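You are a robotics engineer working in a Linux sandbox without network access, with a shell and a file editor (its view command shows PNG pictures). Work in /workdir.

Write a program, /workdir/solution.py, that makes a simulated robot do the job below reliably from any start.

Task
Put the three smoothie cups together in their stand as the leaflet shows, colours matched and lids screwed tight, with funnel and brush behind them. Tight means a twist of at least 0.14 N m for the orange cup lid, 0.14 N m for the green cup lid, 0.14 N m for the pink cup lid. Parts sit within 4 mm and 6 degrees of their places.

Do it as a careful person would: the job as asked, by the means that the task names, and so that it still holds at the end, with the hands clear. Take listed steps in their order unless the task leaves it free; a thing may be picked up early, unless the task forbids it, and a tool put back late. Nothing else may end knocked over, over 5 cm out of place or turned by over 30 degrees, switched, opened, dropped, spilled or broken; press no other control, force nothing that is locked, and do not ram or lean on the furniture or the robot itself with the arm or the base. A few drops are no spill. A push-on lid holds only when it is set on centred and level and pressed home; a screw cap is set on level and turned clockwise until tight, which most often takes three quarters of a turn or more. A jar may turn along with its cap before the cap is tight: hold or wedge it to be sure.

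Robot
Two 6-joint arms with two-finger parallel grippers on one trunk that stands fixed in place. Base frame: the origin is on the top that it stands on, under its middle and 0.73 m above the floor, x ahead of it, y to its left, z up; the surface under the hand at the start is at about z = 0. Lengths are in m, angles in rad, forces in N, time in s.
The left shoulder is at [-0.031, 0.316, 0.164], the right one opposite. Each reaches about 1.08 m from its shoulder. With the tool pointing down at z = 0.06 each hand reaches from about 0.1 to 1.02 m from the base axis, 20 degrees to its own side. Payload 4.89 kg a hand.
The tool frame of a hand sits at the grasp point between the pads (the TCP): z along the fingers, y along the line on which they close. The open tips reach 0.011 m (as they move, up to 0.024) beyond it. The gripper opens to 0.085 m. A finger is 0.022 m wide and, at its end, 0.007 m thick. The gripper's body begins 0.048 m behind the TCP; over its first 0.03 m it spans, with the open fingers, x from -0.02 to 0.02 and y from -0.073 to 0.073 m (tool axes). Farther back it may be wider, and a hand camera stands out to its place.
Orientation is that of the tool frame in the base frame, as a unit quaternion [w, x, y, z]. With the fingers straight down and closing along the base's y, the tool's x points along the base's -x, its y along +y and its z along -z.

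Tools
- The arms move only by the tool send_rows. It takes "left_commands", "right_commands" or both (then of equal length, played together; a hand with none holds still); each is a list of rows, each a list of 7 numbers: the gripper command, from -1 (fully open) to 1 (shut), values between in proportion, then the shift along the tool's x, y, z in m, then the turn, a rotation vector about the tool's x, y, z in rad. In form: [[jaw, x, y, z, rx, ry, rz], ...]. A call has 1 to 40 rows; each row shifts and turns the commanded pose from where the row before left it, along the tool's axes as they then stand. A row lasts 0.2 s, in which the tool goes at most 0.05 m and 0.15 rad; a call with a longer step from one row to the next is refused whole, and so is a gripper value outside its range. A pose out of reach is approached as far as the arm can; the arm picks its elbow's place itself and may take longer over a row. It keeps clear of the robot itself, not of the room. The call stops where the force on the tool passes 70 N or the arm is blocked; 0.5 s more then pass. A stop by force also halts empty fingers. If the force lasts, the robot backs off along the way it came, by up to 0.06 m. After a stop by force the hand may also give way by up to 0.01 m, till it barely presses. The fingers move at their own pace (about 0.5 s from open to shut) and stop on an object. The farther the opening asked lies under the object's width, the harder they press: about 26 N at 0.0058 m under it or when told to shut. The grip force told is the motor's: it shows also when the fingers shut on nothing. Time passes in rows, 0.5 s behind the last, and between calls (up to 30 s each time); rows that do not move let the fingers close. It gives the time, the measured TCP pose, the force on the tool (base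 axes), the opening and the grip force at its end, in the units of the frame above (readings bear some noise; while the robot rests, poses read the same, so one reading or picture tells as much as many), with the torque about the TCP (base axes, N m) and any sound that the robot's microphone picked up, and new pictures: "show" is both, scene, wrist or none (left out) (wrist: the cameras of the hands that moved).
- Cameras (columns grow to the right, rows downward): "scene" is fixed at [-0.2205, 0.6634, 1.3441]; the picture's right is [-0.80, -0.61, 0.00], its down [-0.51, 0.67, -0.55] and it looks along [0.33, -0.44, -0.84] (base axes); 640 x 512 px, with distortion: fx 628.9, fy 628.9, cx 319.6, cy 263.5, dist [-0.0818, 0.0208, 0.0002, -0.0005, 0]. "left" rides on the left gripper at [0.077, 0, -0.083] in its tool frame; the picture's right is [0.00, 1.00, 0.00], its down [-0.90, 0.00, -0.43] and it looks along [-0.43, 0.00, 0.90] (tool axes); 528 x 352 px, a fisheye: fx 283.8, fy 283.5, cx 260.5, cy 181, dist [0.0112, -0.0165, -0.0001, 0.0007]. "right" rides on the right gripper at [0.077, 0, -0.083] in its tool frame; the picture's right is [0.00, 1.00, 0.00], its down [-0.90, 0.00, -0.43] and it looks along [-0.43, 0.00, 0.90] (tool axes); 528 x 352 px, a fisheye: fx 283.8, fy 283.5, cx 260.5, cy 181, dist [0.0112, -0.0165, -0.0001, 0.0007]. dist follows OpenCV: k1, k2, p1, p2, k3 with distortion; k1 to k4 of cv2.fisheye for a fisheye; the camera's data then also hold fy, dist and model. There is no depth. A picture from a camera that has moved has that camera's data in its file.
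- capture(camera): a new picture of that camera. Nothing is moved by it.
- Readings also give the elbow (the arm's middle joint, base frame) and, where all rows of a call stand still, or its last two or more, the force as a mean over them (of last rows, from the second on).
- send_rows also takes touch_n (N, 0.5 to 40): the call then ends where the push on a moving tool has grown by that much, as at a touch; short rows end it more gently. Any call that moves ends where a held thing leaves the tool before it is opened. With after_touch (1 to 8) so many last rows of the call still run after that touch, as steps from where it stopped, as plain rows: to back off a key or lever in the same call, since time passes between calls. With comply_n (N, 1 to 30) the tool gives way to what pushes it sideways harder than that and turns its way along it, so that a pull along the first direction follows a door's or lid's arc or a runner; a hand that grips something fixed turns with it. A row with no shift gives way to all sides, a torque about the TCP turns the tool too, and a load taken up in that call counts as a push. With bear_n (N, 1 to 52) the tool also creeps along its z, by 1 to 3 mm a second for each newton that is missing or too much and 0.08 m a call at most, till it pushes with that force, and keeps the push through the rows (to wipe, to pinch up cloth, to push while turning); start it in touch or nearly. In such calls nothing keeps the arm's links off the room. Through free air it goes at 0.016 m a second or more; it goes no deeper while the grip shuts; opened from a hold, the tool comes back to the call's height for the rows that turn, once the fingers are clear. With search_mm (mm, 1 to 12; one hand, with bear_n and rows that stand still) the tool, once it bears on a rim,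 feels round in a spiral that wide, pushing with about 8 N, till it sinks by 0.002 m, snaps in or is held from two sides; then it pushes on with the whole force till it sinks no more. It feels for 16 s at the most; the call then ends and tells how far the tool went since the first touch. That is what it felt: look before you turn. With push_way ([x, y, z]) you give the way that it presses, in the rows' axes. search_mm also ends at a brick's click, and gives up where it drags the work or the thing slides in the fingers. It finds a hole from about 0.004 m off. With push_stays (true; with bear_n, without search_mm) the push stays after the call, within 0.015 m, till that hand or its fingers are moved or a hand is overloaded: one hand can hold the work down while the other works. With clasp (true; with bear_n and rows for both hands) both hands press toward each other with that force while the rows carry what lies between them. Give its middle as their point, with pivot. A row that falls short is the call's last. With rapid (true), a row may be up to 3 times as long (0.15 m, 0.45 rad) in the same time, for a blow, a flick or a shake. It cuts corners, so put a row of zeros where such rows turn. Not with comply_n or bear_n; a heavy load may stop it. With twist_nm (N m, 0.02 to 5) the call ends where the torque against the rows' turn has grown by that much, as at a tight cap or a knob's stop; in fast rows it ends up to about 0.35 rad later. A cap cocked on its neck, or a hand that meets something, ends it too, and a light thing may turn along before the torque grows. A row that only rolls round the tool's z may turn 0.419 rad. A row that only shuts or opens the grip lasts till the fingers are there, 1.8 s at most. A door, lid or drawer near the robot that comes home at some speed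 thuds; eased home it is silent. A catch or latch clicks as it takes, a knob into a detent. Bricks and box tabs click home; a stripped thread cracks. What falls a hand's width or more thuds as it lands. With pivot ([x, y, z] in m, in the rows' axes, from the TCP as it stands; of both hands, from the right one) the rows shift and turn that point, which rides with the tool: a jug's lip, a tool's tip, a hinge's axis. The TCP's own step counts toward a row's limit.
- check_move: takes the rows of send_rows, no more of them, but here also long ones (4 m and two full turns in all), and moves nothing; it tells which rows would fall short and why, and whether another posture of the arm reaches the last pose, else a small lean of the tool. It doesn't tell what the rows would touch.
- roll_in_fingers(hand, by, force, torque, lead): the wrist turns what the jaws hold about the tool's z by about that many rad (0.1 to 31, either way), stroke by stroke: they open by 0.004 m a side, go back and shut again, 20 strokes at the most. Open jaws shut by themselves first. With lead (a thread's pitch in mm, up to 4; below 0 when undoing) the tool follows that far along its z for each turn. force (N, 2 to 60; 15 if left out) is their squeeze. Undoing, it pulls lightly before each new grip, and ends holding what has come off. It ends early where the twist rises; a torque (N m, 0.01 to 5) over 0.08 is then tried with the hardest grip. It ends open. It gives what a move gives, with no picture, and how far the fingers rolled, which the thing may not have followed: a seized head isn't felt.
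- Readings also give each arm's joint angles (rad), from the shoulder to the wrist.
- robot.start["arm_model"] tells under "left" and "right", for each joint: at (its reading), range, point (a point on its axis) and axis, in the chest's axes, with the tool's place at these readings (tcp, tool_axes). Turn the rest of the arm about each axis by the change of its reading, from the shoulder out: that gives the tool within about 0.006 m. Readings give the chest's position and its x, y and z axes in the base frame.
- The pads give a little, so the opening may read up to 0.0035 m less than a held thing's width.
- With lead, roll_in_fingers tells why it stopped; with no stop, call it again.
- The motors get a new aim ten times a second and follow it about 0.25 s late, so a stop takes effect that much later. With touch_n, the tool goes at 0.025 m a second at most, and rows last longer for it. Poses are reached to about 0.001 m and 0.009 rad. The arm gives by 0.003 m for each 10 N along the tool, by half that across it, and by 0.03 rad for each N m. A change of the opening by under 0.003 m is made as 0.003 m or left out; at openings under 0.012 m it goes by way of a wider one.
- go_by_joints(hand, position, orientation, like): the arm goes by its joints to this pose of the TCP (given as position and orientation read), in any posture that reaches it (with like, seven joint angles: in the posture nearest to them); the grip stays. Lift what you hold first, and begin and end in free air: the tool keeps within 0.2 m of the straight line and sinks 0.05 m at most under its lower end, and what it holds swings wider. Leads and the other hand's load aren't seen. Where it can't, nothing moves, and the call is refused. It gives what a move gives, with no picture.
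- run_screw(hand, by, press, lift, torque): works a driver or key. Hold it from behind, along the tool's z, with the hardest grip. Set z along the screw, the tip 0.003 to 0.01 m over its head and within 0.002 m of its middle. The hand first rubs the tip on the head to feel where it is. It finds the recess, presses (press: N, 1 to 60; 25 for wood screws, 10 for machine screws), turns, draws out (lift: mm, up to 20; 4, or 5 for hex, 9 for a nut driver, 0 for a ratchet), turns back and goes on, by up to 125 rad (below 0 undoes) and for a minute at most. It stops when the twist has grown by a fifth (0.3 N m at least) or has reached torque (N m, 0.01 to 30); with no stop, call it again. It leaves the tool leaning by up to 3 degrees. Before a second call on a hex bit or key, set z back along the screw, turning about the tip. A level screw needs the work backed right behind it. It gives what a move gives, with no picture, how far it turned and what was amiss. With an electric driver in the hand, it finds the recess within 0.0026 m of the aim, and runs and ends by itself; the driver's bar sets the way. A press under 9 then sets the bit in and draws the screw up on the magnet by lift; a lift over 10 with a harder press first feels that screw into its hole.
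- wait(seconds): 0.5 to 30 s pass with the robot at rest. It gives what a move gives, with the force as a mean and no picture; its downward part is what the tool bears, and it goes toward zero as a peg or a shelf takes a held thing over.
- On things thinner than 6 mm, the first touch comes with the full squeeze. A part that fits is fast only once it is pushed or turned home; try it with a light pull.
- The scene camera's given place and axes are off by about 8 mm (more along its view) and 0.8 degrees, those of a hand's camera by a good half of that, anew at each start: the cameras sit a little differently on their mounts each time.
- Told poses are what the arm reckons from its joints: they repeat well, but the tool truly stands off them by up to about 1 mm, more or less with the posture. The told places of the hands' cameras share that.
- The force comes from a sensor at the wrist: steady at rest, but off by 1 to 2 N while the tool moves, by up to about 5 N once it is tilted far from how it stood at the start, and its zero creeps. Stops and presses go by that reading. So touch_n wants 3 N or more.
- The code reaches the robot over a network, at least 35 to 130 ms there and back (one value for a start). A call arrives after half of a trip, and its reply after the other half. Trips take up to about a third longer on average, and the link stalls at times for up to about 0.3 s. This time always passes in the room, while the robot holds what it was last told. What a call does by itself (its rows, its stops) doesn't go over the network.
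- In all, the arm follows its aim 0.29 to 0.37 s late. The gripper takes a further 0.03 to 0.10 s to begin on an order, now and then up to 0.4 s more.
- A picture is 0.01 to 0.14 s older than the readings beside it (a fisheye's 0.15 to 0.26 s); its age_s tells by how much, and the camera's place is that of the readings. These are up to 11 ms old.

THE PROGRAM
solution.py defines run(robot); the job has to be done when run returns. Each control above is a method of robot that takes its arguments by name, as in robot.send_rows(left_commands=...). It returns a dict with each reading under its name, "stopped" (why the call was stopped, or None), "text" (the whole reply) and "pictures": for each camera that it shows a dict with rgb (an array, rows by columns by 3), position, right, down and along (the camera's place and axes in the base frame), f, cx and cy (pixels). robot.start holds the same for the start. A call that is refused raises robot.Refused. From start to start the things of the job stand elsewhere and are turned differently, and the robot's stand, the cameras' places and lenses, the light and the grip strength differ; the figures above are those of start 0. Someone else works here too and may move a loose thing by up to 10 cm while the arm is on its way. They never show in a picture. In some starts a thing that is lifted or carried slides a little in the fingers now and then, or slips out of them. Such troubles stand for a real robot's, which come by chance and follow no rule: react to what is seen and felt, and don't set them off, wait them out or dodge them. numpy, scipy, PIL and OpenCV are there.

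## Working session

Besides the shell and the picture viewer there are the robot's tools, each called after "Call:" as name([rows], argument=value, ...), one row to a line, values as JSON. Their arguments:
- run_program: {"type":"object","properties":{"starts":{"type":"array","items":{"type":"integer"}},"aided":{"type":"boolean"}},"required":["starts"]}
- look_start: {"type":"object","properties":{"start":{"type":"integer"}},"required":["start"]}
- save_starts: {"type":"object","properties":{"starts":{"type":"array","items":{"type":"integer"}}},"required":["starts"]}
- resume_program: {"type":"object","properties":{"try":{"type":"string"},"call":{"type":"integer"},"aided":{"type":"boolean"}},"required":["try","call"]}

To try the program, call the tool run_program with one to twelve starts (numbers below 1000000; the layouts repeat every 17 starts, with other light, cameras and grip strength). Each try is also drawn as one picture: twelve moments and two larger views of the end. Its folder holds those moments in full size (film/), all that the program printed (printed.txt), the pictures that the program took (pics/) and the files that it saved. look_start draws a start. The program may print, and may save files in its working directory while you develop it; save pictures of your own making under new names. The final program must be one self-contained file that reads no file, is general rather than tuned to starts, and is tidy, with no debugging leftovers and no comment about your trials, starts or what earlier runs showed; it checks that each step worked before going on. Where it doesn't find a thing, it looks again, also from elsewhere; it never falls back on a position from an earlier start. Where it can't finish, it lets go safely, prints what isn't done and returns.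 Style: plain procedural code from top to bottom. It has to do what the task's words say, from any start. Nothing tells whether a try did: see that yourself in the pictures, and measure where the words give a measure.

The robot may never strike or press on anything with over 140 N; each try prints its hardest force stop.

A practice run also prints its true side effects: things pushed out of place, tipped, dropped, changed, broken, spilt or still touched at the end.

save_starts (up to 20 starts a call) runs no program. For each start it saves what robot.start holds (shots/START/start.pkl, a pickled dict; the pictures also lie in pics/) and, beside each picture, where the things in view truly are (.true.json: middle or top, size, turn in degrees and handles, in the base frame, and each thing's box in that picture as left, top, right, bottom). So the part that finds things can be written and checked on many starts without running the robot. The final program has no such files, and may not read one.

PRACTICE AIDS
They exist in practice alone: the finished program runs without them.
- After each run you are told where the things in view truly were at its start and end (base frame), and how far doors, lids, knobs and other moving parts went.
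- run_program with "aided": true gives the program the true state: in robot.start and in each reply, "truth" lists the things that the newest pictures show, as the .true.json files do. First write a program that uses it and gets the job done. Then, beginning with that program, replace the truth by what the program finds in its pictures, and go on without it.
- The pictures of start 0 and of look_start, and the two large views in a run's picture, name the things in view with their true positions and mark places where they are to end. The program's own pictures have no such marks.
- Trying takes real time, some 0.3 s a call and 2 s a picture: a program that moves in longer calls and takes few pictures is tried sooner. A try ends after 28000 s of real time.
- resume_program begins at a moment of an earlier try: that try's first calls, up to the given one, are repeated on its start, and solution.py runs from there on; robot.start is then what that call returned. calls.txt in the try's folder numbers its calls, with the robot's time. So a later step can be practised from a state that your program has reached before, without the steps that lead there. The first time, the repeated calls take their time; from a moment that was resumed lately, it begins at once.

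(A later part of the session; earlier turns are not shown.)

Call:
run_program(starts=[26,109,111,118,119,120,121,122,123,124,125,127], aided=true)

```text
start 26: the program ran to its end; ended at 776 s after 433 calls; force stops 0; side effects: none; picture: runs/027_start26/film.png
truly, at the start (base frame, m): smoothie cup stand middle [0.263, 0.134, 0.026], turned -87.0 degrees; orange smoothie cup middle [0.355, 0.465, 0.063], turned -90.0 degrees; mixing grid middle [0.262, 0.548, 0.021], turned 16.0 degrees; orange smoothie straw middle [0.172, -0.097, 0.091], turned -86.0 degrees; green smoothie cup middle [0.355, 0.365, 0.063], turned -90.0 degrees; mixing grid middle [0.1, 0.541, 0.016], turned -89.0 degrees; green smoothie straw middle [0.181, -0.236, 0.091], turned -86.0 degrees; pink smoothie cup middle [0.355, 0.565, 0.063], turned -90.0 degrees; mixing grid middle [0.255, 0.445, 0.021], turned -90.0 degrees; pink smoothie straw middle [0.177, -0.166, 0.091], turned -86.0 degrees; filling funnel middle [0.223, 0.353, 0.032], turned -172.0 degrees; straw brush middle [0.186, -0.306, 0.082], turned -86.0 degrees; orange cup lid middle [0.291, -0.299, 0.024], turned -86.0 degrees; green cup lid middle [0.284, -0.078, 0.024], turned 87.0 degrees; pink cup lid middle [0.334, -0.191, 0.024], turned -86.0 degrees; smoothie cup fittings tray middle [0.274, -0.195, 0.025], turned -86.0 degrees
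truly, at the end (base frame, m): smoothie cup stand middle [0.262, 0.133, 0.026], turned -87.0 degrees; orange smoothie cup middle [0.241, 0.223, 0.073], turned -166.0 degrees; orange smoothie straw middle [0.241, 0.222, 0.107], turned -71.0 degrees; green smoothie cup middle [0.246, 0.133, 0.073], turned -178.0 degrees; green smoothie straw middle [0.245, 0.133, 0.107], turned -41.0 degrees; pink smoothie cup middle [0.25, 0.043, 0.073], turned -163.0 degrees; pink smoothie straw middle [0.25, 0.044, 0.107], turned -71.0 degrees; filling funnel middle [0.312, 0.181, 0.042], turned -173.0 degrees; straw brush middle [0.317, 0.091, 0.092], turned -55.0 degrees; orange cup lid middle [0.241, 0.223, 0.137], turned -114.0 degrees; green cup lid middle [0.246, 0.133, 0.137], turned 15.0 degrees; pink cup lid middle [0.25, 0.043, 0.137], turned -143.0 degrees; smoothie cup leaflet middle [0.545, 0.156, 0.133], turned -90.0 degrees; juicing machine parts tray middle [0.518, 0.468, 0.745], turned 90.0 degrees; juicing machine lid middle [0.61, 0.395, 0.786], turned 90.0 degrees; juicing bowl middle [0.444, 0.403, 0.788], turned 90.0 degrees
All parts are in place and the lids are tight.
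t 776 calls 433 views 96 again:funnel:True | take@seat_part funnel | rim:brush | miss#366:4

start 109: the program ran to its end; ended at 730 s after 435 calls; force stops 0; side effects: none; picture: runs/027_start109/film.png
truly, at the start (base frame, m): smoothie cup stand middle [0.294, 0.186, 0.026], turned -97.0 degrees; orange smoothie cup middle [0.405, 0.515, 0.063], turned -90.0 degrees; mixing grid middle [0.305, 0.625, 0.021], turned -90.0 degrees; orange smoothie straw middle [0.242, -0.036, 0.091], turned -100.0 degrees; green smoothie cup middle [0.405, 0.415, 0.063], turned -90.0 degrees; mixing grid middle [0.148, 0.505, 0.016], turned 82.0 degrees; green smoothie straw middle [0.218, -0.174, 0.091], turned -100.0 degrees; pink smoothie cup middle [0.405, 0.615, 0.063], turned -90.0 degrees; mixing grid middle [0.305, 0.495, 0.021], turned -90.0 degrees; pink smoothie straw middle [0.23, -0.105, 0.091], turned -100.0 degrees; filling funnel middle [0.25, 0.415, 0.032], turned -90.0 degrees; straw brush middle [0.207, -0.243, 0.082], turned -100.0 degrees; orange cup lid middle [0.31, -0.261, 0.024], turned -100.0 degrees; green cup lid middle [0.346, -0.054, 0.024], turned -100.0 degrees; pink cup lid middle [0.377, -0.166, 0.024], turned -100.0 degrees; smoothie cup parts tray middle [0.33, 0.515, 0.005], turned -90.0 degrees
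truly, at the end (base frame, m): smoothie cup stand middle [0.294, 0.186, 0.026], turned -97.0 degrees; orange smoothie cup middle [0.289, 0.279, 0.073], turned -72.0 degrees; orange smoothie straw middle [0.289, 0.278, 0.107], turned -85.0 degrees; green smoothie cup middle [0.278, 0.19, 0.073], turned -163.0 degrees; green smoothie straw middle [0.278, 0.19, 0.107], turned -70.0 degrees; pink smoothie cup middle [0.267, 0.1, 0.073], turned -160.0 degrees; pink smoothie straw middle [0.267, 0.1, 0.107], turned -84.0 degrees; filling funnel middle [0.353, 0.225, 0.042], turned -105.0 degrees; straw brush middle [0.342, 0.136, 0.092], turned -39.0 degrees; orange cup lid middle [0.289, 0.279, 0.137], turned -127.0 degrees; green cup lid middle [0.278, 0.19, 0.137], turned -159.0 degrees; pink cup lid middle [0.267, 0.1, 0.137], turned -140.0 degrees; smoothie cup leaflet middle [0.608, 0.213, 0.133], turned -91.0 degrees; juicing machine parts tray middle [0.568, 0.518, 0.745], turned 90.0 degrees; juicing bowl middle [0.494, 0.453, 0.788], turned 90.0 degrees; smoothie cup parts tray middle [0.33, 0.515, 0.005], turned -90.0 degrees
All parts are in place and the lids are tight.
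t 730 calls 435 views 96

start 111: the program ran to its end; ended at 774 s after 446 calls; force stops 0; side effects: none; picture: runs/027_start111/film.png
truly, at the start (base frame, m): smoothie cup stand middle [0.263, 0.134, 0.026], turned -87.0 degrees; orange smoothie cup middle [0.355, 0.465, 0.063], turned -90.0 degrees; mixing grid middle [0.262, 0.548, 0.021], turned 16.0 degrees; orange smoothie straw middle [0.172, -0.097, 0.091], turned -86.0 degrees; green smoothie cup middle [0.355, 0.365, 0.063], turned -90.0 degrees; mixing grid middle [0.1, 0.541, 0.016], turned -89.0 degrees; green smoothie straw middle [0.182, -0.236, 0.091], turned -86.0 degrees; pink smoothie cup middle [0.355, 0.565, 0.063], turned -90.0 degrees; mixing grid middle [0.255, 0.445, 0.021], turned -90.0 degrees; pink smoothie straw middle [0.177, -0.166, 0.091], turned -86.0 degrees; filling funnel middle [0.223, 0.353, 0.032], turned -172.0 degrees; straw brush middle [0.186, -0.306, 0.082], turned -86.0 degrees; orange cup lid middle [0.291, -0.299, 0.024], turned -86.0 degrees; green cup lid middle [0.284, -0.078, 0.024], turned 87.0 degrees; pink cup lid middle [0.334, -0.191, 0.024], turned -86.0 degrees; smoothie cup fittings tray middle [0.274, -0.195, 0.025], turned -86.0 degrees
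truly, at the end (base frame, m): smoothie cup stand middle [0.263, 0.134, 0.026], turned -87.0 degrees; orange smoothie cup middle [0.241, 0.224, 0.073], turned -159.0 degrees; orange smoothie straw middle [0.241, 0.224, 0.107], turned -71.0 degrees; green smoothie cup middle [0.247, 0.134, 0.073], turned -160.0 degrees; green smoothie straw middle [0.247, 0.132, 0.107], turned -42.0 degrees; pink smoothie cup middle [0.253, 0.043, 0.073], turned -171.0 degrees; pink smoothie straw middle [0.253, 0.043, 0.107], turned -71.0 degrees; filling funnel middle [0.313, 0.183, 0.042], turned -140.0 degrees; straw brush middle [0.318, 0.092, 0.092], turned -57.0 degrees; orange cup lid middle [0.241, 0.224, 0.137], turned -110.0 degrees; green cup lid middle [0.247, 0.134, 0.137], turned 17.0 degrees; pink cup lid middle [0.253, 0.043, 0.137], turned -146.0 degrees; smoothie cup leaflet middle [0.545, 0.156, 0.133], turned -90.0 degrees; juicing machine parts tray middle [0.518, 0.468, 0.745], turned 90.0 degrees; juicing bowl middle [0.444, 0.403, 0.788], turned 90.0 degrees; juicing machine fittings tray middle [0.518, -0.168, 0.745], turned 90.0 degrees
All parts are in place and the lids are tight.
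t 774 calls 446 views 101 again:funnel:True | take@seat_part funnel | slid:funnel:[-5, 0, -2] | slid:cup:[0, 0, 7] | slid:grid:[-1, 0, 2] | slid:grid:[1, 0, -5]

start 118: the program ran to its end; ended at 762 s after 425 calls; force stops 0; side effects: none; picture: runs/027_start118/film.png
truly, at the start (base frame, m): smoothie cup stand middle [0.225, 0.11, 0.026], turned -96.0 degrees; orange smoothie cup middle [0.362, 0.438, 0.063], turned -91.0 degrees; mixing grid middle [0.275, 0.502, 0.021], turned 86.0 degrees; orange smoothie straw middle [0.19, -0.116, 0.091], turned -94.0 degrees; green smoothie cup middle [0.361, 0.338, 0.063], turned -91.0 degrees; mixing grid middle [0.198, 0.485, 0.021], turned -91.0 degrees; green smoothie straw middle [0.179, -0.256, 0.091], turned -94.0 degrees; pink smoothie cup middle [0.364, 0.538, 0.063], turned -91.0 degrees; mixing grid middle [0.259, 0.403, 0.021], turned -179.0 degrees; pink smoothie straw middle [0.185, -0.186, 0.091], turned -94.0 degrees; filling funnel middle [0.233, 0.322, 0.032], turned 118.0 degrees; straw brush middle [0.174, -0.325, 0.082], turned -94.0 degrees; orange cup lid middle [0.279, -0.333, 0.024], turned -94.0 degrees; green cup lid middle [0.295, -0.124, 0.024], turned -94.0 degrees; pink cup lid middle [0.336, -0.233, 0.024], turned -94.0 degrees; smoothie cup parts tray middle [0.287, 0.439, 0.005], turned -91.0 degrees
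truly, at the end (base frame, m): smoothie cup stand middle [0.228, 0.106, 0.026], turned -94.0 degrees; orange smoothie cup middle [0.219, 0.199, 0.073], turned -163.0 degrees; orange smoothie straw middle [0.219, 0.198, 0.107], turned -79.0 degrees; green smoothie cup middle [0.212, 0.109, 0.073], turned -163.0 degrees; green smoothie straw middle [0.212, 0.108, 0.107], turned -64.0 degrees; pink smoothie cup middle [0.205, 0.019, 0.073], turned -163.0 degrees; pink smoothie straw middle [0.204, 0.019, 0.107], turned -65.0 degrees; filling funnel middle [0.284, 0.147, 0.042], turned 118.0 degrees; straw brush middle [0.277, 0.057, 0.092], turned -58.0 degrees; orange cup lid middle [0.219, 0.199, 0.137], turned -152.0 degrees; green cup lid middle [0.212, 0.109, 0.137], turned -151.0 degrees; pink cup lid middle [0.205, 0.019, 0.137], turned -136.0 degrees; smoothie cup leaflet middle [0.555, 0.14, 0.133], turned -87.0 degrees; juicing machine parts tray middle [0.518, 0.418, 0.745], turned 90.0 degrees; juicing machine fittings tray middle [0.518, -0.218, 0.745], turned 90.0 degrees; juicing bowl middle [0.444, 0.353, 0.788], turned 90.0 degrees
All parts are in place and the lids are tight.
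t 762 calls 425 views 95 rim:brush | miss#212:4

start 119: the program ran to its end; ended at 720 s after 437 calls; force stops 0; side effects: none; picture: runs/027_start119/film.png
truly, at the start (base frame, m): smoothie cup stand middle [0.284, 0.099, 0.026], turned -87.0 degrees; orange smoothie cup middle [0.411, 0.416, 0.063], turned -90.0 degrees; mixing grid middle [0.31, 0.526, 0.021], turned -90.0 degrees; orange smoothie straw middle [0.225, -0.131, 0.091], turned -96.0 degrees; green smoothie cup middle [0.411, 0.316, 0.063], turned -90.0 degrees; mixing grid middle [0.146, 0.299, 0.016], turned 156.0 degrees; green smoothie straw middle [0.211, -0.27, 0.091], turned -96.0 degrees; pink smoothie cup middle [0.41, 0.516, 0.063], turned -90.0 degrees; mixing grid middle [0.324, 0.411, 0.021], turned 60.0 degrees; pink smoothie straw middle [0.218, -0.201, 0.091], turned -96.0 degrees; filling funnel middle [0.256, 0.315, 0.032], turned -90.0 degrees; straw brush middle [0.204, -0.34, 0.082], turned -96.0 degrees; orange cup lid middle [0.308, -0.351, 0.024], turned -96.0 degrees; green cup lid middle [0.33, -0.142, 0.024], turned -96.0 degrees; pink cup lid middle [0.369, -0.251, 0.024], turned -96.0 degrees; smoothie cup parts tray middle [0.336, 0.416, 0.005], turned -90.0 degrees
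truly, at the end (base frame, m): smoothie cup stand middle [0.285, 0.1, 0.026], turned -87.0 degrees; orange smoothie cup middle [0.263, 0.189, 0.073], turned -147.0 degrees; orange smoothie straw middle [0.263, 0.189, 0.107], turned -66.0 degrees; green smoothie cup middle [0.269, 0.099, 0.073], turned -162.0 degrees; green smoothie straw middle [0.268, 0.1, 0.107], turned -36.0 degrees; pink smoothie cup middle [0.274, 0.009, 0.073], turned -161.0 degrees; pink smoothie straw middle [0.274, 0.01, 0.107], turned -81.0 degrees; filling funnel middle [0.335, 0.148, 0.042], turned -120.0 degrees; straw brush middle [0.34, 0.059, 0.092], turned -51.0 degrees; orange cup lid middle [0.263, 0.189, 0.137], turned -108.0 degrees; green cup lid middle [0.269, 0.099, 0.137], turned -154.0 degrees; pink cup lid middle [0.274, 0.009, 0.137], turned -138.0 degrees; smoothie cup leaflet middle [0.599, 0.078, 0.133], turned -88.0 degrees; juicing machine parts tray middle [0.568, 0.418, 0.745], turned 90.0 degrees; smoothie cup parts tray middle [0.336, 0.416, 0.005], turned -90.0 degrees; juicing machine fittings tray middle [0.568, -0.218, 0.745], turned 90.0 degrees
All parts are in place and the lids are tight.
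t 720 calls 437 views 99

start 120: the program ran to its end; ended at 729 s after 431 calls; force stops 0; side effects: none; picture: runs/027_start120/film.png
truly, at the start (base frame, m): smoothie cup stand middle [0.289, 0.092, 0.026], turned -91.0 degrees; orange smoothie cup middle [0.371, 0.403, 0.063], turned 16.0 degrees; mixing grid middle [0.255, 0.525, 0.021], turned -90.0 degrees; orange smoothie straw middle [0.193, -0.117, 0.091], turned -92.0 degrees; green smoothie cup middle [0.355, 0.315, 0.063], turned -90.0 degrees; mixing grid middle [0.109, 0.284, 0.016], turned 90.0 degrees; green smoothie straw middle [0.189, -0.257, 0.091], turned -92.0 degrees; pink smoothie cup middle [0.355, 0.515, 0.063], turned -90.0 degrees; mixing grid middle [0.272, 0.406, 0.021], turned -5.0 degrees; pink smoothie straw middle [0.191, -0.187, 0.091], turned -92.0 degrees; filling funnel middle [0.226, 0.323, 0.032], turned 9.0 degrees; straw brush middle [0.186, -0.326, 0.082], turned -92.0 degrees; orange cup lid middle [0.291, -0.33, 0.024], turned -92.0 degrees; green cup lid middle [0.298, -0.12, 0.024], turned -92.0 degrees; pink cup lid middle [0.345, -0.227, 0.024], turned -92.0 degrees; smoothie cup leaflet middle [0.546, 0.096, 0.133], turned -89.0 degrees
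truly, at the end (base frame, m): smoothie cup stand middle [0.287, 0.092, 0.026], turned -92.0 degrees; orange smoothie cup middle [0.274, 0.184, 0.073], turned -55.0 degrees; orange smoothie straw middle [0.273, 0.183, 0.107], turned -77.0 degrees; green smoothie cup middle [0.271, 0.094, 0.073], turned -162.0 degrees; green smoothie straw middle [0.271, 0.094, 0.107], turned -47.0 degrees; pink smoothie cup middle [0.268, 0.004, 0.073], turned -162.0 degrees; pink smoothie straw middle [0.268, 0.004, 0.107], turned -77.0 degrees; filling funnel middle [0.341, 0.136, 0.042], turned 5.0 degrees; straw brush middle [0.338, 0.046, 0.092], turned -58.0 degrees; orange cup lid middle [0.274, 0.184, 0.137], turned -134.0 degrees; green cup lid middle [0.271, 0.094, 0.137], turned -148.0 degrees; pink cup lid middle [0.268, 0.004, 0.137], turned -148.0 degrees; smoothie cup leaflet middle [0.546, 0.096, 0.133], turned -89.0 degrees; juicing machine parts tray middle [0.518, 0.418, 0.745], turned 90.0 degrees; juicing machine fittings tray middle [0.518, -0.218, 0.745], turned 90.0 degrees; juicing machine lid middle [0.61, 0.345, 0.786], turned 90.0 degrees
All parts are in place and the lids are tight.
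t 729 calls 431 views 96 rim:brush | again:pink cup:True | take@seat_part pink cup

start 121: the program ran to its end; ended at 716 s after 414 calls; force stops 0; side effects: none; picture: runs/027_start121/film.png
truly, at the start (base frame, m): smoothie cup stand middle [0.247, -0.002, 0.026], turned -93.0 degrees; orange smoothie cup middle [0.39, 0.294, 0.063], turned 87.0 degrees; mixing grid middle [0.305, 0.425, 0.021], turned -90.0 degrees; orange smoothie straw middle [0.225, -0.233, 0.091], turned -92.0 degrees; green smoothie cup middle [0.413, 0.196, 0.063], turned -79.0 degrees; mixing grid middle [0.089, 0.254, 0.016], turned 61.0 degrees; green smoothie straw middle [0.221, -0.373, 0.091], turned -92.0 degrees; pink smoothie cup middle [0.405, 0.415, 0.063], turned -90.0 degrees; mixing grid middle [0.305, 0.295, 0.021], turned -90.0 degrees; pink smoothie straw middle [0.223, -0.303, 0.091], turned -92.0 degrees; filling funnel middle [0.25, 0.215, 0.032], turned -90.0 degrees; straw brush middle [0.219, -0.443, 0.082], turned -92.0 degrees; orange cup lid middle [0.338, -0.458, 0.024], turned -150.0 degrees; green cup lid middle [0.33, -0.237, 0.024], turned -92.0 degrees; pink cup lid middle [0.377, -0.343, 0.024], turned -92.0 degrees; smoothie cup fittings tray middle [0.317, -0.341, 0.025], turned -92.0 degrees
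truly, at the end (base frame, m): smoothie cup stand middle [0.248, -0.002, 0.026], turned -93.0 degrees; orange smoothie cup middle [0.236, 0.09, 0.073], turned 41.0 degrees; mixing grid middle [0.237, 0.091, 0.123], turned -152.0 degrees; orange smoothie straw middle [0.236, 0.089, 0.107], turned -46.0 degrees; green smoothie cup middle [0.232, 0.0, 0.073], turned -106.0 degrees; mixing grid middle [0.227, -0.09, 0.123], turned 78.0 degrees; green smoothie straw middle [0.232, 0.001, 0.107], turned -61.0 degrees; pink smoothie cup middle [0.227, -0.09, 0.073], turned -133.0 degrees; mixing grid middle [0.231, -0.001, 0.123], turned -133.0 degrees; pink smoothie straw middle [0.226, -0.09, 0.107], turned -61.0 degrees; filling funnel middle [0.302, 0.041, 0.042], turned -106.0 degrees; straw brush middle [0.299, -0.05, 0.092], turned -62.0 degrees; orange cup lid middle [0.236, 0.09, 0.137], turned 133.0 degrees; green cup lid middle [0.232, 0.0, 0.137], turned -170.0 degrees; pink cup lid middle [0.227, -0.09, 0.137], turned -118.0 degrees; juicing machine parts tray middle [0.568, 0.318, 0.745], turned 90.0 degrees
All parts are in place and the lids are tight.
t 716 calls 414 views 94 view_seat@put_in_seat green straw | slid:straw:[2, 0, 1]

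start 122: the program ran to its end; ended at 717 s after 412 calls; force stops 0; side effects: none; picture: runs/027_start122/film.png
truly, at the start (base frame, m): smoothie cup stand middle [0.28, 0.0, 0.026], turned -90.0 degrees; orange smoothie cup middle [0.405, 0.315, 0.063], turned -90.0 degrees; mixing grid middle [0.317, 0.401, 0.021], turned -169.0 degrees; orange smoothie straw middle [0.203, -0.241, 0.091], turned -82.0 degrees; green smoothie cup middle [0.405, 0.215, 0.063], turned -90.0 degrees; mixing grid middle [0.094, 0.25, 0.016], turned 46.0 degrees; green smoothie straw middle [0.222, -0.38, 0.091], turned -82.0 degrees; pink smoothie cup middle [0.405, 0.415, 0.063], turned -90.0 degrees; mixing grid middle [0.305, 0.295, 0.021], turned -90.0 degrees; pink smoothie straw middle [0.213, -0.31, 0.091], turned -82.0 degrees; filling funnel middle [0.263, 0.198, 0.032], turned 2.0 degrees; straw brush middle [0.231, -0.449, 0.082], turned -82.0 degrees; orange cup lid middle [0.335, -0.435, 0.024], turned -82.0 degrees; green cup lid middle [0.308, -0.227, 0.024], turned -82.0 degrees; pink cup lid middle [0.371, -0.325, 0.024], turned -82.0 degrees; smoothie cup leaflet middle [0.609, 0.033, 0.133], turned -88.0 degrees
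truly, at the end (base frame, m): smoothie cup stand middle [0.28, 0.0, 0.026], turned -90.0 degrees; orange smoothie cup middle [0.264, 0.092, 0.073], turned -137.0 degrees; orange smoothie straw middle [0.264, 0.091, 0.107], turned -38.0 degrees; green smoothie cup middle [0.264, 0.001, 0.073], turned -102.0 degrees; green smoothie straw middle [0.265, 0.002, 0.107], turned -60.0 degrees; pink smoothie cup middle [0.264, -0.089, 0.073], turned -148.0 degrees; pink smoothie straw middle [0.263, -0.09, 0.107], turned 173.0 degrees; filling funnel middle [0.333, 0.046, 0.042], turned 1.0 degrees; straw brush middle [0.333, -0.045, 0.092], turned -68.0 degrees; orange cup lid middle [0.264, 0.092, 0.137], turned -164.0 degrees; green cup lid middle [0.264, 0.001, 0.137], turned -155.0 degrees; pink cup lid middle [0.264, -0.089, 0.137], turned -125.0 degrees; juicing machine parts tray middle [0.568, 0.318, 0.745], turned 90.0 degrees; juicing machine fittings tray middle [0.568, -0.318, 0.745], turned 90.0 degrees; smoothie cup parts tray middle [0.33, 0.315, 0.005], turned -90.0 degrees; smoothie cup fittings tray middle [0.311, -0.332, 0.025], turned -82.0 degrees
All parts are in place and the lids are tight.
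t 717 calls 412 views 93 view_seat@put_in_seat brush | view_seat@put_in_seat green straw | slid:straw:[3, 0, 1]

start 123: the program ran to its end; ended at 812 s after 475 calls; force stops 0; side effects: none; picture: runs/027_start123/film.png
truly, at the start (base frame, m): smoothie cup stand middle [0.259, 0.213, 0.026], turned -97.0 degrees; orange smoothie cup middle [0.402, 0.544, 0.063], turned -89.0 degrees; mixing grid middle [0.3, 0.652, 0.021], turned -89.0 degrees; orange smoothie straw middle [0.218, -0.012, 0.091], turned -90.0 degrees; green smoothie cup middle [0.405, 0.444, 0.063], turned -89.0 degrees; mixing grid middle [0.222, 0.526, 0.021], turned -33.0 degrees; green smoothie straw middle [0.218, -0.152, 0.091], turned -90.0 degrees; pink smoothie cup middle [0.4, 0.644, 0.063], turned -89.0 degrees; mixing grid middle [0.303, 0.522, 0.021], turned -89.0 degrees; pink smoothie straw middle [0.218, -0.082, 0.091], turned -90.0 degrees; filling funnel middle [0.288, 0.435, 0.032], turned -3.0 degrees; straw brush middle [0.218, -0.222, 0.082], turned -90.0 degrees; orange cup lid middle [0.323, -0.222, 0.024], turned -90.0 degrees; green cup lid middle [0.323, -0.012, 0.024], turned -90.0 degrees; pink cup lid middle [0.373, -0.117, 0.024], turned -90.0 degrees; smoothie cup leaflet middle [0.596, 0.219, 0.133], turned -87.0 degrees
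truly, at the end (base frame, m): smoothie cup stand middle [0.259, 0.214, 0.026], turned -97.0 degrees; orange smoothie cup middle [0.253, 0.306, 0.073], turned -85.0 degrees; orange smoothie straw middle [0.252, 0.306, 0.107], turned -63.0 degrees; green smoothie cup middle [0.243, 0.217, 0.073], turned -159.0 degrees; green smoothie straw middle [0.244, 0.216, 0.107], turned -46.0 degrees; pink smoothie cup middle [0.233, 0.127, 0.073], turned -174.0 degrees; pink smoothie straw middle [0.233, 0.126, 0.107], turned -75.0 degrees; filling funnel middle [0.317, 0.253, 0.042], turned -19.0 degrees; straw brush middle [0.306, 0.163, 0.092], turned -15.0 degrees; orange cup lid middle [0.253, 0.306, 0.137], turned -131.0 degrees; green cup lid middle [0.243, 0.217, 0.137], turned -146.0 degrees; pink cup lid middle [0.233, 0.127, 0.137], turned -146.0 degrees; smoothie cup leaflet middle [0.596, 0.219, 0.133], turned -87.0 degrees; juicing machine parts tray middle [0.568, 0.518, 0.745], turned 90.0 degrees; juicing bowl middle [0.494, 0.453, 0.788], turned 90.0 degrees; smoothie cup parts tray middle [0.328, 0.543, 0.005], turned -89.0 degrees
All parts are in place and the lids are tight.
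t 812 calls 475 views 108 again:green lid:True | take@seat_part green lid | STOP#404:stopped in row 3 (right hand): | again:orange straw:True | take@seat_part orange straw

start 124: the program ran to its end; ended at 763 s after 435 calls; force stops 0; side effects: none; picture: runs/027_start124/film.png
truly, at the start (base frame, m): smoothie cup stand middle [0.257, 0.092, 0.026], turned -84.0 degrees; orange smoothie cup middle [0.355, 0.415, 0.063], turned -90.0 degrees; mixing grid middle [0.255, 0.525, 0.021], turned -90.0 degrees; orange smoothie straw middle [0.192, -0.142, 0.091], turned -92.0 degrees; green smoothie cup middle [0.336, 0.332, 0.063], turned -176.0 degrees; mixing grid middle [0.098, 0.258, 0.016], turned -168.0 degrees; green smoothie straw middle [0.187, -0.282, 0.091], turned -92.0 degrees; pink smoothie cup middle [0.355, 0.515, 0.063], turned -90.0 degrees; mixing grid middle [0.255, 0.395, 0.021], turned -90.0 degrees; pink smoothie straw middle [0.189, -0.212, 0.091], turned -92.0 degrees; filling funnel middle [0.2, 0.315, 0.032], turned -90.0 degrees; straw brush middle [0.184, -0.352, 0.082], turned -92.0 degrees; orange cup lid middle [0.285, -0.341, 0.024], turned 4.0 degrees; green cup lid middle [0.297, -0.146, 0.024], turned -92.0 degrees; pink cup lid middle [0.343, -0.253, 0.024], turned -92.0 degrees; smoothie cup leaflet middle [0.545, 0.025, 0.133], turned -91.0 degrees
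truly, at the end (base frame, m): smoothie cup stand middle [0.26, 0.089, 0.026], turned -83.0 degrees; orange smoothie cup middle [0.232, 0.177, 0.073], turned -163.0 degrees; mixing grid middle [0.232, 0.177, 0.123], turned -178.0 degrees; orange smoothie straw middle [0.233, 0.176, 0.107], turned -75.0 degrees; green smoothie cup middle [0.244, 0.088, 0.073], turned 94.0 degrees; mixing grid middle [0.255, -0.002, 0.123], turned -136.0 degrees; green smoothie straw middle [0.244, 0.087, 0.107], turned -2.0 degrees; pink smoothie cup middle [0.256, -0.002, 0.073], turned 162.0 degrees; mixing grid middle [0.243, 0.088, 0.123], turned -135.0 degrees; pink smoothie straw middle [0.256, -0.002, 0.107], turned -77.0 degrees; filling funnel middle [0.307, 0.14, 0.042], turned -88.0 degrees; straw brush middle [0.318, 0.05, 0.092], turned -59.0 degrees; orange cup lid middle [0.232, 0.177, 0.137], turned -37.0 degrees; green cup lid middle [0.244, 0.088, 0.137], turned -156.0 degrees; pink cup lid middle [0.256, -0.002, 0.137], turned -139.0 degrees; juicing machine fittings tray middle [0.518, -0.218, 0.745], turned 90.0 degrees
All parts are in place and the lids are tight.
t 763 calls 435 views 98 slid:brush:[-1, 0, 2] | rim:brush | STOP#91:stopped in row 4 (left hand):  | travel@view_seat pink cup | view_seat@put_in_seat pink cup | put_in_seat@seat_part pink cup | again:pink cup:True

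start 125: the program ran to its end; ended at 738 s after 451 calls; force stops 0; side effects: none; picture: runs/027_start125/film.png
truly, at the start (base frame, m): smoothie cup stand middle [0.336, 0.195, 0.026], turned -92.0 degrees; orange smoothie cup middle [0.412, 0.515, 0.063], turned -92.0 degrees; mixing grid middle [0.315, 0.628, 0.021], turned -92.0 degrees; orange smoothie straw middle [0.209, -0.048, 0.091], turned -89.0 degrees; green smoothie cup middle [0.409, 0.415, 0.063], turned -92.0 degrees; mixing grid middle [0.249, 0.565, 0.021], turned -92.0 degrees; green smoothie straw middle [0.212, -0.188, 0.091], turned -89.0 degrees; pink smoothie cup middle [0.415, 0.615, 0.063], turned -92.0 degrees; mixing grid middle [0.312, 0.498, 0.021], turned -92.0 degrees; pink smoothie straw middle [0.211, -0.118, 0.091], turned -89.0 degrees; filling funnel middle [0.254, 0.42, 0.032], turned -92.0 degrees; straw brush middle [0.214, -0.258, 0.082], turned -89.0 degrees; orange cup lid middle [0.319, -0.256, 0.024], turned -89.0 degrees; green cup lid middle [0.314, -0.046, 0.024], turned -89.0 degrees; pink cup lid middle [0.367, -0.15, 0.024], turned -89.0 degrees; juicing machine parts tray middle [0.568, 0.518, 0.745], turned 90.0 degrees
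truly, at the end (base frame, m): smoothie cup stand middle [0.336, 0.196, 0.026], turned -92.0 degrees; orange smoothie cup middle [0.322, 0.287, 0.073], turned -164.0 degrees; orange smoothie straw middle [0.323, 0.288, 0.107], turned -74.0 degrees; green smoothie cup middle [0.319, 0.197, 0.073], turned -165.0 degrees; green smoothie straw middle [0.319, 0.197, 0.107], turned -58.0 degrees; pink smoothie cup middle [0.317, 0.107, 0.073], turned -165.0 degrees; pink smoothie straw middle [0.316, 0.106, 0.107], turned -89.0 degrees; filling funnel middle [0.389, 0.239, 0.042], turned -107.0 degrees; straw brush middle [0.387, 0.149, 0.092], turned -44.0 degrees; orange cup lid middle [0.322, 0.287, 0.137], turned -116.0 degrees; green cup lid middle [0.319, 0.197, 0.137], turned -162.0 degrees; pink cup lid middle [0.317, 0.107, 0.137], turned -143.0 degrees; smoothie cup leaflet middle [0.597, 0.181, 0.133], turned -90.0 degrees; juicing machine parts tray middle [0.568, 0.518, 0.745], turned 90.0 degrees; juicing bowl middle [0.494, 0.453, 0.788], turned 90.0 degrees; smoothie cup parts tray middle [0.337, 0.517, 0.005], turned -92.0 degrees
All parts are in place and the lids are tight.
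t 738 calls 451 views 102 travel@survey

start 127: the program ran to its end; ended at 737 s after 428 calls; force stops 0; side effects: none; picture: runs/027_start127/film.png
truly, at the start (base frame, m): smoothie cup stand middle [0.316, 0.088, 0.026], turned -101.0 degrees; orange smoothie cup middle [0.404, 0.42, 0.063], turned -89.0 degrees; mixing grid middle [0.303, 0.529, 0.021], turned -89.0 degrees; orange smoothie straw middle [0.227, -0.138, 0.091], turned -94.0 degrees; green smoothie cup middle [0.405, 0.32, 0.063], turned -89.0 degrees; mixing grid middle [0.161, 0.302, 0.016], turned -72.0 degrees; green smoothie straw middle [0.218, -0.278, 0.091], turned -94.0 degrees; pink smoothie cup middle [0.403, 0.52, 0.063], turned -89.0 degrees; mixing grid middle [0.319, 0.42, 0.021], turned 168.0 degrees; pink smoothie straw middle [0.222, -0.208, 0.091], turned -94.0 degrees; filling funnel middle [0.25, 0.318, 0.032], turned -89.0 degrees; straw brush middle [0.214, -0.347, 0.082], turned -94.0 degrees; orange cup lid middle [0.318, -0.354, 0.024], turned -94.0 degrees; green cup lid middle [0.332, -0.144, 0.024], turned -94.0 degrees; pink cup lid middle [0.375, -0.252, 0.024], turned -94.0 degrees; smoothie cup fittings tray middle [0.315, -0.249, 0.025], turned -94.0 degrees
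truly, at the end (base frame, m): smoothie cup stand middle [0.316, 0.088, 0.026], turned -101.0 degrees; orange smoothie cup middle [0.318, 0.18, 0.073], turned -176.0 degrees; orange smoothie straw middle [0.317, 0.18, 0.107], turned -64.0 degrees; green smoothie cup middle [0.3, 0.092, 0.073], turned -177.0 degrees; green smoothie straw middle [0.3, 0.092, 0.107], turned -59.0 degrees; pink smoothie cup middle [0.283, 0.003, 0.073], turned -177.0 degrees; pink smoothie straw middle [0.283, 0.003, 0.107], turned -78.0 degrees; filling funnel middle [0.377, 0.122, 0.042], turned -107.0 degrees; straw brush middle [0.36, 0.034, 0.092], turned -49.0 degrees; orange cup lid middle [0.318, 0.18, 0.137], turned -101.0 degrees; green cup lid middle [0.3, 0.092, 0.137], turned -166.0 degrees; pink cup lid middle [0.283, 0.003, 0.137], turned -133.0 degrees; smoothie cup leaflet middle [0.607, 0.104, 0.133], turned -87.0 degrees; juicing machine parts tray middle [0.568, 0.418, 0.745], turned 90.0 degrees; smoothie cup parts tray middle [0.329, 0.419, 0.005], turned -89.0 degrees; juicing machine fittings tray middle [0.568, -0.218, 0.745], turned 90.0 degrees
All parts are in place and the lids are tight.
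t 737 calls 428 views 96 slid:cup:[-1, 0, 8] | slid:lid:[-2, 0, 0]
```

```bash
cd /workdir && for r in 027_start118 027_start120 027_start124 027_start26 025_start115; do echo == $r; awk '/^seat_part brush/{p=1} p{print} /^seat_part  ->/{if(p)exit}' runs/$r/trace.txt | grep "plan_transfer\|carried_hold\|lower\|search\|touch_n\|fit stand\|fit_held" | sed 's/((0.*) ->/ ->/; s/stopped in row/STOP/; s/the force on the tool.*the//' | cut -c1-260; done
```

```text
== 027_start118
  plan_transfer brush [0.2736 0.0597 0.0150] 0.036 () -> ((right,-0.600,0.262,0.785),M)  0.4s
    #64 t141 r x26 touch_n at [0.181, -0.3234, 0.0896] err [-0.0, -0.1, -0.2] F [1.5, -0.9, 0.5] gap 0.0333  
    fit_held (view18) brush ([-0.0410 0.0002 0.0745],[0.5624 -0.0011 -0.8269]) (0,0,0,0.025,0.025,0) 0  -> (0.708,([-0.0410 0.0002 0.0745],[0.5619 0.0015 -0.8272]))  0.0s
        fit stand share 0.96 moved [-0.7  0.3  0. ]
      fit_held (view19) brush ([-0.0410 0.0002 0.0745],[0.5619 0.0015 -0.8272]) (0.001,0.001,0,0,0.010,0) 0.073 -> (0.870,([-0.0408 0.0002 0.0747],[0.5586 0.0015 -0.8294]))  0.0s
      fit_held (view19) brush ([-0.0408 0.0002 0.0747],[0.5586 0.0015 -0.8294]) (0,0.000,0.015,0,0.160,0) 0.073 -> (0.884,([-0.0407 0.0002 0.0744],[0.5591 0.0015 -0.8291]))  0.0s
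    carried_hold (view19) brush ([-0.0410 0.0002 0.0745],[0.5619 0.0015 -0.8272]) -> ([-0.0408 0.0002 0.0747],[0.5586 0.0015 -0.8294])  0.1s
      fit stand share 0.89 moved [-0.1 -0.2  0. ]
      fit_held (view19,view20) brush ([-0.0408 0.0002 0.0747],[0.5586 0.0015 -0.8294]) (0.001,0.001,0,0,0.010,0) 0.073 -> (0.907,([-0.0404 0.0002 0.0749],[0.5561 0.0015 -0.8311]))  0.0s
      fit_held (view19,view20) brush ([-0.0404 0.0002 0.0749],[0.5561 0.0015 -0.8311]) (0,0.000,0.015,0,0.160,0) 0.073 -> (0.900,([-0.0404 0.0002 0.0749],[0.5562 0.0015 -0.8311]))  0.1s
    carried_hold (view19,view20) brush ([-0.0408 0.0002 0.0747],[0.5586 0.0015 -0.8294]) -> ([-0.0404 0.0002 0.0749],[0.5561 0.0015 -0.8311])  0.1s
    lower right [0.2728 0.0598 0.0150] 0.036 0.785
      #75 t157 r x10 touch_n at [0.279, 0.0645, 0.1326] err [0.3, -0.8, 38.8] F [1.0, -1.4, -0.9] gap 0.0116 STOP 5 (right hand):   
      #76 t178 r x3 bear_n,search_mm,push_way at [0.2837, 0.0622, 0.0987] err [4.7, -2.3, -33.9] F [-6.4, 2.9, 7.0] gap 0.0116  
      #77 t179 r x1 touch_n at [0.2838, 0.0621, 0.0987] err [0.1, -0.1, 4.9] F [-2.1, 0.1, 0.8] gap 0.0116 STOP 1 (right hand):   
    lower  -> True  0.0s
      fit stand share 0.85 moved [ 2.6 -4.   0. ]
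== 027_start120
  plan_transfer brush [0.3412 0.0454 0.0150] 0.036 () -> ((right,-0.600,0.262,0.785),M)  0.6s
    #64 t135 r x26 touch_n at [0.1926, -0.3247, 0.09] err [-1.3, 0.2, 0.2] F [1.1, -0.7, 0.6] gap 0.0336  
    fit_held (view18) brush ([-0.0424 -0.0011 0.0741],[0.5639 0.0063 -0.8258]) (0,0,0,0.025,0.025,0) 0  -> (0.761,([-0.0424 -0.0011 0.0741],[0.5608 0.0094 -0.8279]))  0.0s
        fit stand share 0.98 moved [-1.2  0.2  0. ]
      fit_held (view19) brush ([-0.0424 -0.0011 0.0741],[0.5608 0.0094 -0.8279]) (0.001,0.001,0,0,0.010,0) 0.074 -> (0.804,([-0.0431 -0.0010 0.0736],[0.5642 0.0094 -0.8256]))  0.0s
      fit_held (view19) brush ([-0.0431 -0.0010 0.0736],[0.5642 0.0094 -0.8256]) (0,0.000,0.015,0,0.160,0) 0.074 -> (0.872,([-0.0433 -0.0010 0.0742],[0.5631 0.0094 -0.8263]))  0.0s
    carried_hold (view19) brush ([-0.0424 -0.0011 0.0741],[0.5608 0.0094 -0.8279]) -> ([-0.0431 -0.0010 0.0736],[0.5642 0.0094 -0.8256])  0.1s
      fit stand share 0.91 moved [0.4 0.2 0. ]
      fit_held (view19,view20) brush ([-0.0431 -0.0010 0.0736],[0.5642 0.0094 -0.8256]) (0.001,0.001,0,0,0.010,0) 0.074 -> (0.830,([-0.0431 -0.0011 0.0736],[0.5647 0.0094 -0.8252]))  0.0s
      fit_held (view19,view20) brush ([-0.0431 -0.0011 0.0736],[0.5647 0.0094 -0.8252]) (0,0.000,0.015,0,0.160,0) 0.074 -> (0.862,([-0.0434 -0.0011 0.0741],[0.5637 0.0094 -0.8259]))  0.1s
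    carried_hold (view19,view20) brush ([-0.0431 -0.0010 0.0736],[0.5642 0.0094 -0.8256]) -> ([-0.0431 -0.0011 0.0736],[0.5647 0.0094 -0.8252])  0.1s
    lower right [0.3406 0.0459 0.0150] 0.036 0.785
      #75 t150 r x11 touch_n at [0.3446, 0.0508, 0.1327] err [0.6, -0.1, 38.6] F [0.9, 0.4, -0.3] gap 0.0116 STOP 5 (right hand):   
      #76 t171 r x3 bear_n,search_mm,push_way at [0.3444, 0.0517, 0.0996] err [-0.2, 0.9, -33.1] F [-1.2, -1.1, 3.9] gap 0.0116  
      #77 t172 r x2 touch_n at [0.3443, 0.0515, 0.0997] err [-0.1, -0.2, 5.6] F [-0.3, 0.4, 1.1] gap 0.0116 STOP 2 (right hand):   
    lower  -> True  0.0s
      fit stand share 0.85 moved [-1.8 -0.4  0. ]
== 027_start124
  plan_transfer brush [0.3143 0.0524 0.0150] 0.036 () -> ((right,-0.600,0.262,0.785),M)  0.5s
    #64 t140 r x26 touch_n at [0.1923, -0.3507, 0.0902] err [0.3, -0.4, 0.4] F [-0.8, 0.5, -1.0] gap 0.0331  
    fit_held (view18) brush ([-0.0414 0.0004 0.0750],[0.5642 -0.0003 -0.8256]) (0,0,0,0.025,0.025,0) 0  -> (0.867,([-0.0414 0.0004 0.0750],[0.5579 -0.0039 -0.8299]))  0.0s
        fit stand share 0.96 moved [ 0.3 -0.   0. ]
      fit_held (view19) brush ([-0.0414 0.0004 0.0750],[0.5579 -0.0039 -0.8299]) (0.001,0.001,0,0,0.010,0) 0.074 -> (0.651,([-0.0416 0.0006 0.0749],[0.5576 -0.0039 -0.8301]))  0.0s
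      fit_held (view19) brush ([-0.0416 0.0006 0.0749],[0.5576 -0.0039 -0.8301]) (0,0.000,0.015,0,0.160,0) 0.074 -> (0.893,([-0.0424 0.0007 0.0769],[0.5523 -0.0039 -0.8337]))  0.1s
    carried_hold (view19) brush ([-0.0414 0.0004 0.0750],[0.5579 -0.0039 -0.8299]) -> ([-0.0424 0.0007 0.0769],[0.5523 -0.0039 -0.8337])  0.1s
      fit stand share 0.93 moved [0.2 0.3 0. ]
      fit_held (view19,view20) brush ([-0.0424 0.0007 0.0769],[0.5523 -0.0039 -0.8337]) (0.001,0.001,0,0,0.010,0) 0.076 -> (0.904,([-0.0428 0.0007 0.0767],[0.5547 -0.0039 -0.8320]))  0.0s
      fit_held (view19,view20) brush ([-0.0428 0.0007 0.0767],[0.5547 -0.0039 -0.8320]) (0,0.000,0.015,0,0.160,0) 0.076 -> (0.892,([-0.0428 0.0007 0.0767],[0.5547 -0.0039 -0.8320]))  0.1s
    carried_hold (view19,view20) brush ([-0.0424 0.0007 0.0769],[0.5523 -0.0039 -0.8337]) -> ([-0.0428 0.0007 0.0767],[0.5547 -0.0039 -0.8320])  0.1s
    lower right [0.3148 0.0527 0.0150] 0.036 0.785
      #75 t154 r x11 touch_n at [0.32, 0.0571, 0.1347] err [-0.2, -0.0, 38.2] F [-0.9, 0.2, -1.2] gap 0.0116 STOP 5 (right hand):   
      #76 t175 r x3 bear_n,search_mm,push_way at [0.3243, 0.0554, 0.1019] err [4.3, -1.7, -32.8] F [-6.9, 5.4, 5.8] gap 0.0116  
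      #77 t176 r x2 touch_n at [0.3245, 0.0554, 0.1019] err [0.2, 0.0, 5.4] F [-3.6, 2.7, 0.1] gap 0.0116 STOP 2 (right hand):   
    lower  -> True  0.0s
      fit stand share 0.90 moved [ 2.7 -3.3  0. ]
== 027_start26
  plan_transfer brush [0.3186 0.0930 0.0150] 0.036 () -> ((right,-0.600,0.262,0.785),M)  0.5s
    #67 t144 r x26 touch_n at [0.1942, -0.3021, 0.0909] err [0.0, 0.2, 1.1] F [-1.4, -1.5, 0.5] gap 0.0340  
    fit_held (view19) brush ([-0.0418 0.0004 0.0754],[0.5634 -0.0040 -0.8262]) (0,0,0,0.025,0.025,0) 0  -> (0.514,([-0.0418 0.0004 0.0754],[0.5576 0.0094 -0.8301]))  0.0s
        fit stand share 0.93 moved [0.1 0.6 0. ]
      fit_held (view20) brush ([-0.0418 0.0004 0.0754],[0.5576 0.0094 -0.8301]) (0.001,0.001,0,0,0.010,0) 0.074 -> (0.564,([-0.0419 0.0002 0.0754],[0.5569 0.0094 -0.8305]))  0.0s
      fit_held (view20) brush ([-0.0419 0.0002 0.0754],[0.5569 0.0094 -0.8305]) (0,0.000,0.015,0,0.160,0) 0.074 -> (0.805,([-0.0427 -0.0000 0.0767],[0.5564 0.0094 -0.8309]))  0.0s
    carried_hold (view20) brush ([-0.0418 0.0004 0.0754],[0.5576 0.0094 -0.8301]) -> ([-0.0427 -0.0000 0.0767],[0.5564 0.0094 -0.8309])  0.1s
      fit stand share 0.90 moved [0.1 0.1 0. ]
      fit_held (view20,view21) brush ([-0.0427 -0.0000 0.0767],[0.5564 0.0094 -0.8309]) (0.001,0.001,0,0,0.010,0) 0.076 -> (0.866,([-0.0429 -0.0000 0.0766],[0.5577 0.0094 -0.8300]))  0.0s
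      fit_held (view20,view21) brush ([-0.0429 -0.0000 0.0766],[0.5577 0.0094 -0.8300]) (0,0.000,0.015,0,0.160,0) 0.076 -> (0.850,([-0.0429 -0.0000 0.0766],[0.5577 0.0094 -0.8300]))  0.1s
    carried_hold (view20,view21) brush ([-0.0427 -0.0000 0.0767],[0.5564 0.0094 -0.8309]) -> ([-0.0429 -0.0000 0.0766],[0.5577 0.0094 -0.8300])  0.1s
    lower right [0.3188 0.0937 0.0150] 0.036 0.785
      #78 t159 r x10 touch_n at [0.3236, 0.0983, 0.1337] err [-0.2, -0.4, 37.2] F [-0.5, -1.1, 0.4] gap 0.0115 STOP 5 (right hand):   
      #79 t180 r x3 bear_n,search_mm,push_way at [0.3233, 0.0977, 0.1009] err [-0.3, -0.6, -32.8] F [-2.5, -4.5, 5.2] gap 0.0115  
      #80 t180 r x1 touch_n at [0.3233, 0.0976, 0.1009] err [0.0, -0.1, 4.4] F [-1.5, -3.4, 2.8] gap 0.0115 STOP 1 (right hand):   
    lower  -> True  0.0s
      fit stand share 0.85 moved [-1.5 -0.8  0. ]
== 025_start115
  plan_transfer brush [0.3975 0.0471 0.0150] 0.036 () -> ((right,-0.600,0.000,0.785),M)  0.5s
    #64 t135 r x26 touch_n at [0.2193, -0.3472, 0.0899] err [0.1, 0.3, 0.1] F [-0.4, 1.0, -0.4] gap 0.0341  
    fit_held (view18) brush ([-0.0414 -0.0007 0.0747],[0.5654 0.0047 -0.8248]) (0,0,0,0.025,0.025,0) 0  -> (0.567,([-0.0414 -0.0007 0.0747],[0.5622 0.0097 -0.8269]))  0.0s
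        fit stand share 0.93 moved [-0.3 -0.1  0. ]
      fit_held (view19) brush ([-0.0414 -0.0007 0.0747],[0.5622 0.0097 -0.8269]) (0.001,0.001,0,0,0.010,0) 0.073 -> (0.567,([-0.0412 -0.0007 0.0748],[0.5594 0.0097 -0.8289]))  0.0s
      fit_held (view19) brush ([-0.0412 -0.0007 0.0748],[0.5594 0.0097 -0.8289]) (0,0.000,0.015,0,0.160,0) 0.073 -> (0.967,([-0.0418 -0.0007 0.0755],[0.5596 0.0097 -0.8287]))  0.0s
    carried_hold (view19) brush ([-0.0414 -0.0007 0.0747],[0.5622 0.0097 -0.8269]) -> ([-0.0418 -0.0007 0.0755],[0.5596 0.0097 -0.8287])  0.1s
      fit stand share 0.91 moved [-0.   0.3  0. ]
      fit_held (view19,view20) brush ([-0.0418 -0.0007 0.0755],[0.5596 0.0097 -0.8287]) (0.001,0.001,0,0,0.010,0) 0.074 -> (1.000,([-0.0417 -0.0007 0.0755],[0.5596 0.0097 -0.8287]))  0.0s
      fit_held (view19,view20) brush ([-0.0417 -0.0007 0.0755],[0.5596 0.0097 -0.8287]) (0,0.000,0.015,0,0.160,0) 0.074 -> (1.000,([-0.0418 -0.0007 0.0755],[0.5596 0.0097 -0.8287]))  0.1s
    carried_hold (view19,view20) brush ([-0.0418 -0.0007 0.0755],[0.5596 0.0097 -0.8287]) -> ([-0.0417 -0.0007 0.0755],[0.5596 0.0097 -0.8287])  0.1s
    lower right [0.3971 0.0473 0.0150] 0.036 0.785
      #75 t150 r x11 touch_n at [0.4021, 0.0532, 0.1328] err [0.1, -0.0, 37.9] F [-0.9, 0.4, 0.1] gap 0.0120 STOP 5 (right hand):   
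      #76 t171 r x3 bear_n,search_mm,push_way at [0.3998, 0.0541, 0.1] err [-2.3, 0.9, -32.8] F [-7.2, -2.5, 8.5] gap 0.0120  
      #77 t172 r x2 touch_n at [0.4003, 0.0541, 0.1001] err [0.5, 0.0, 5.2] F [-4.6, 0.3, 1.8] gap 0.0120 STOP 2 (right hand):   
    lower  -> True  0.0s
      fit stand share 0.87 moved [-3.8  0.7  0. ]
```

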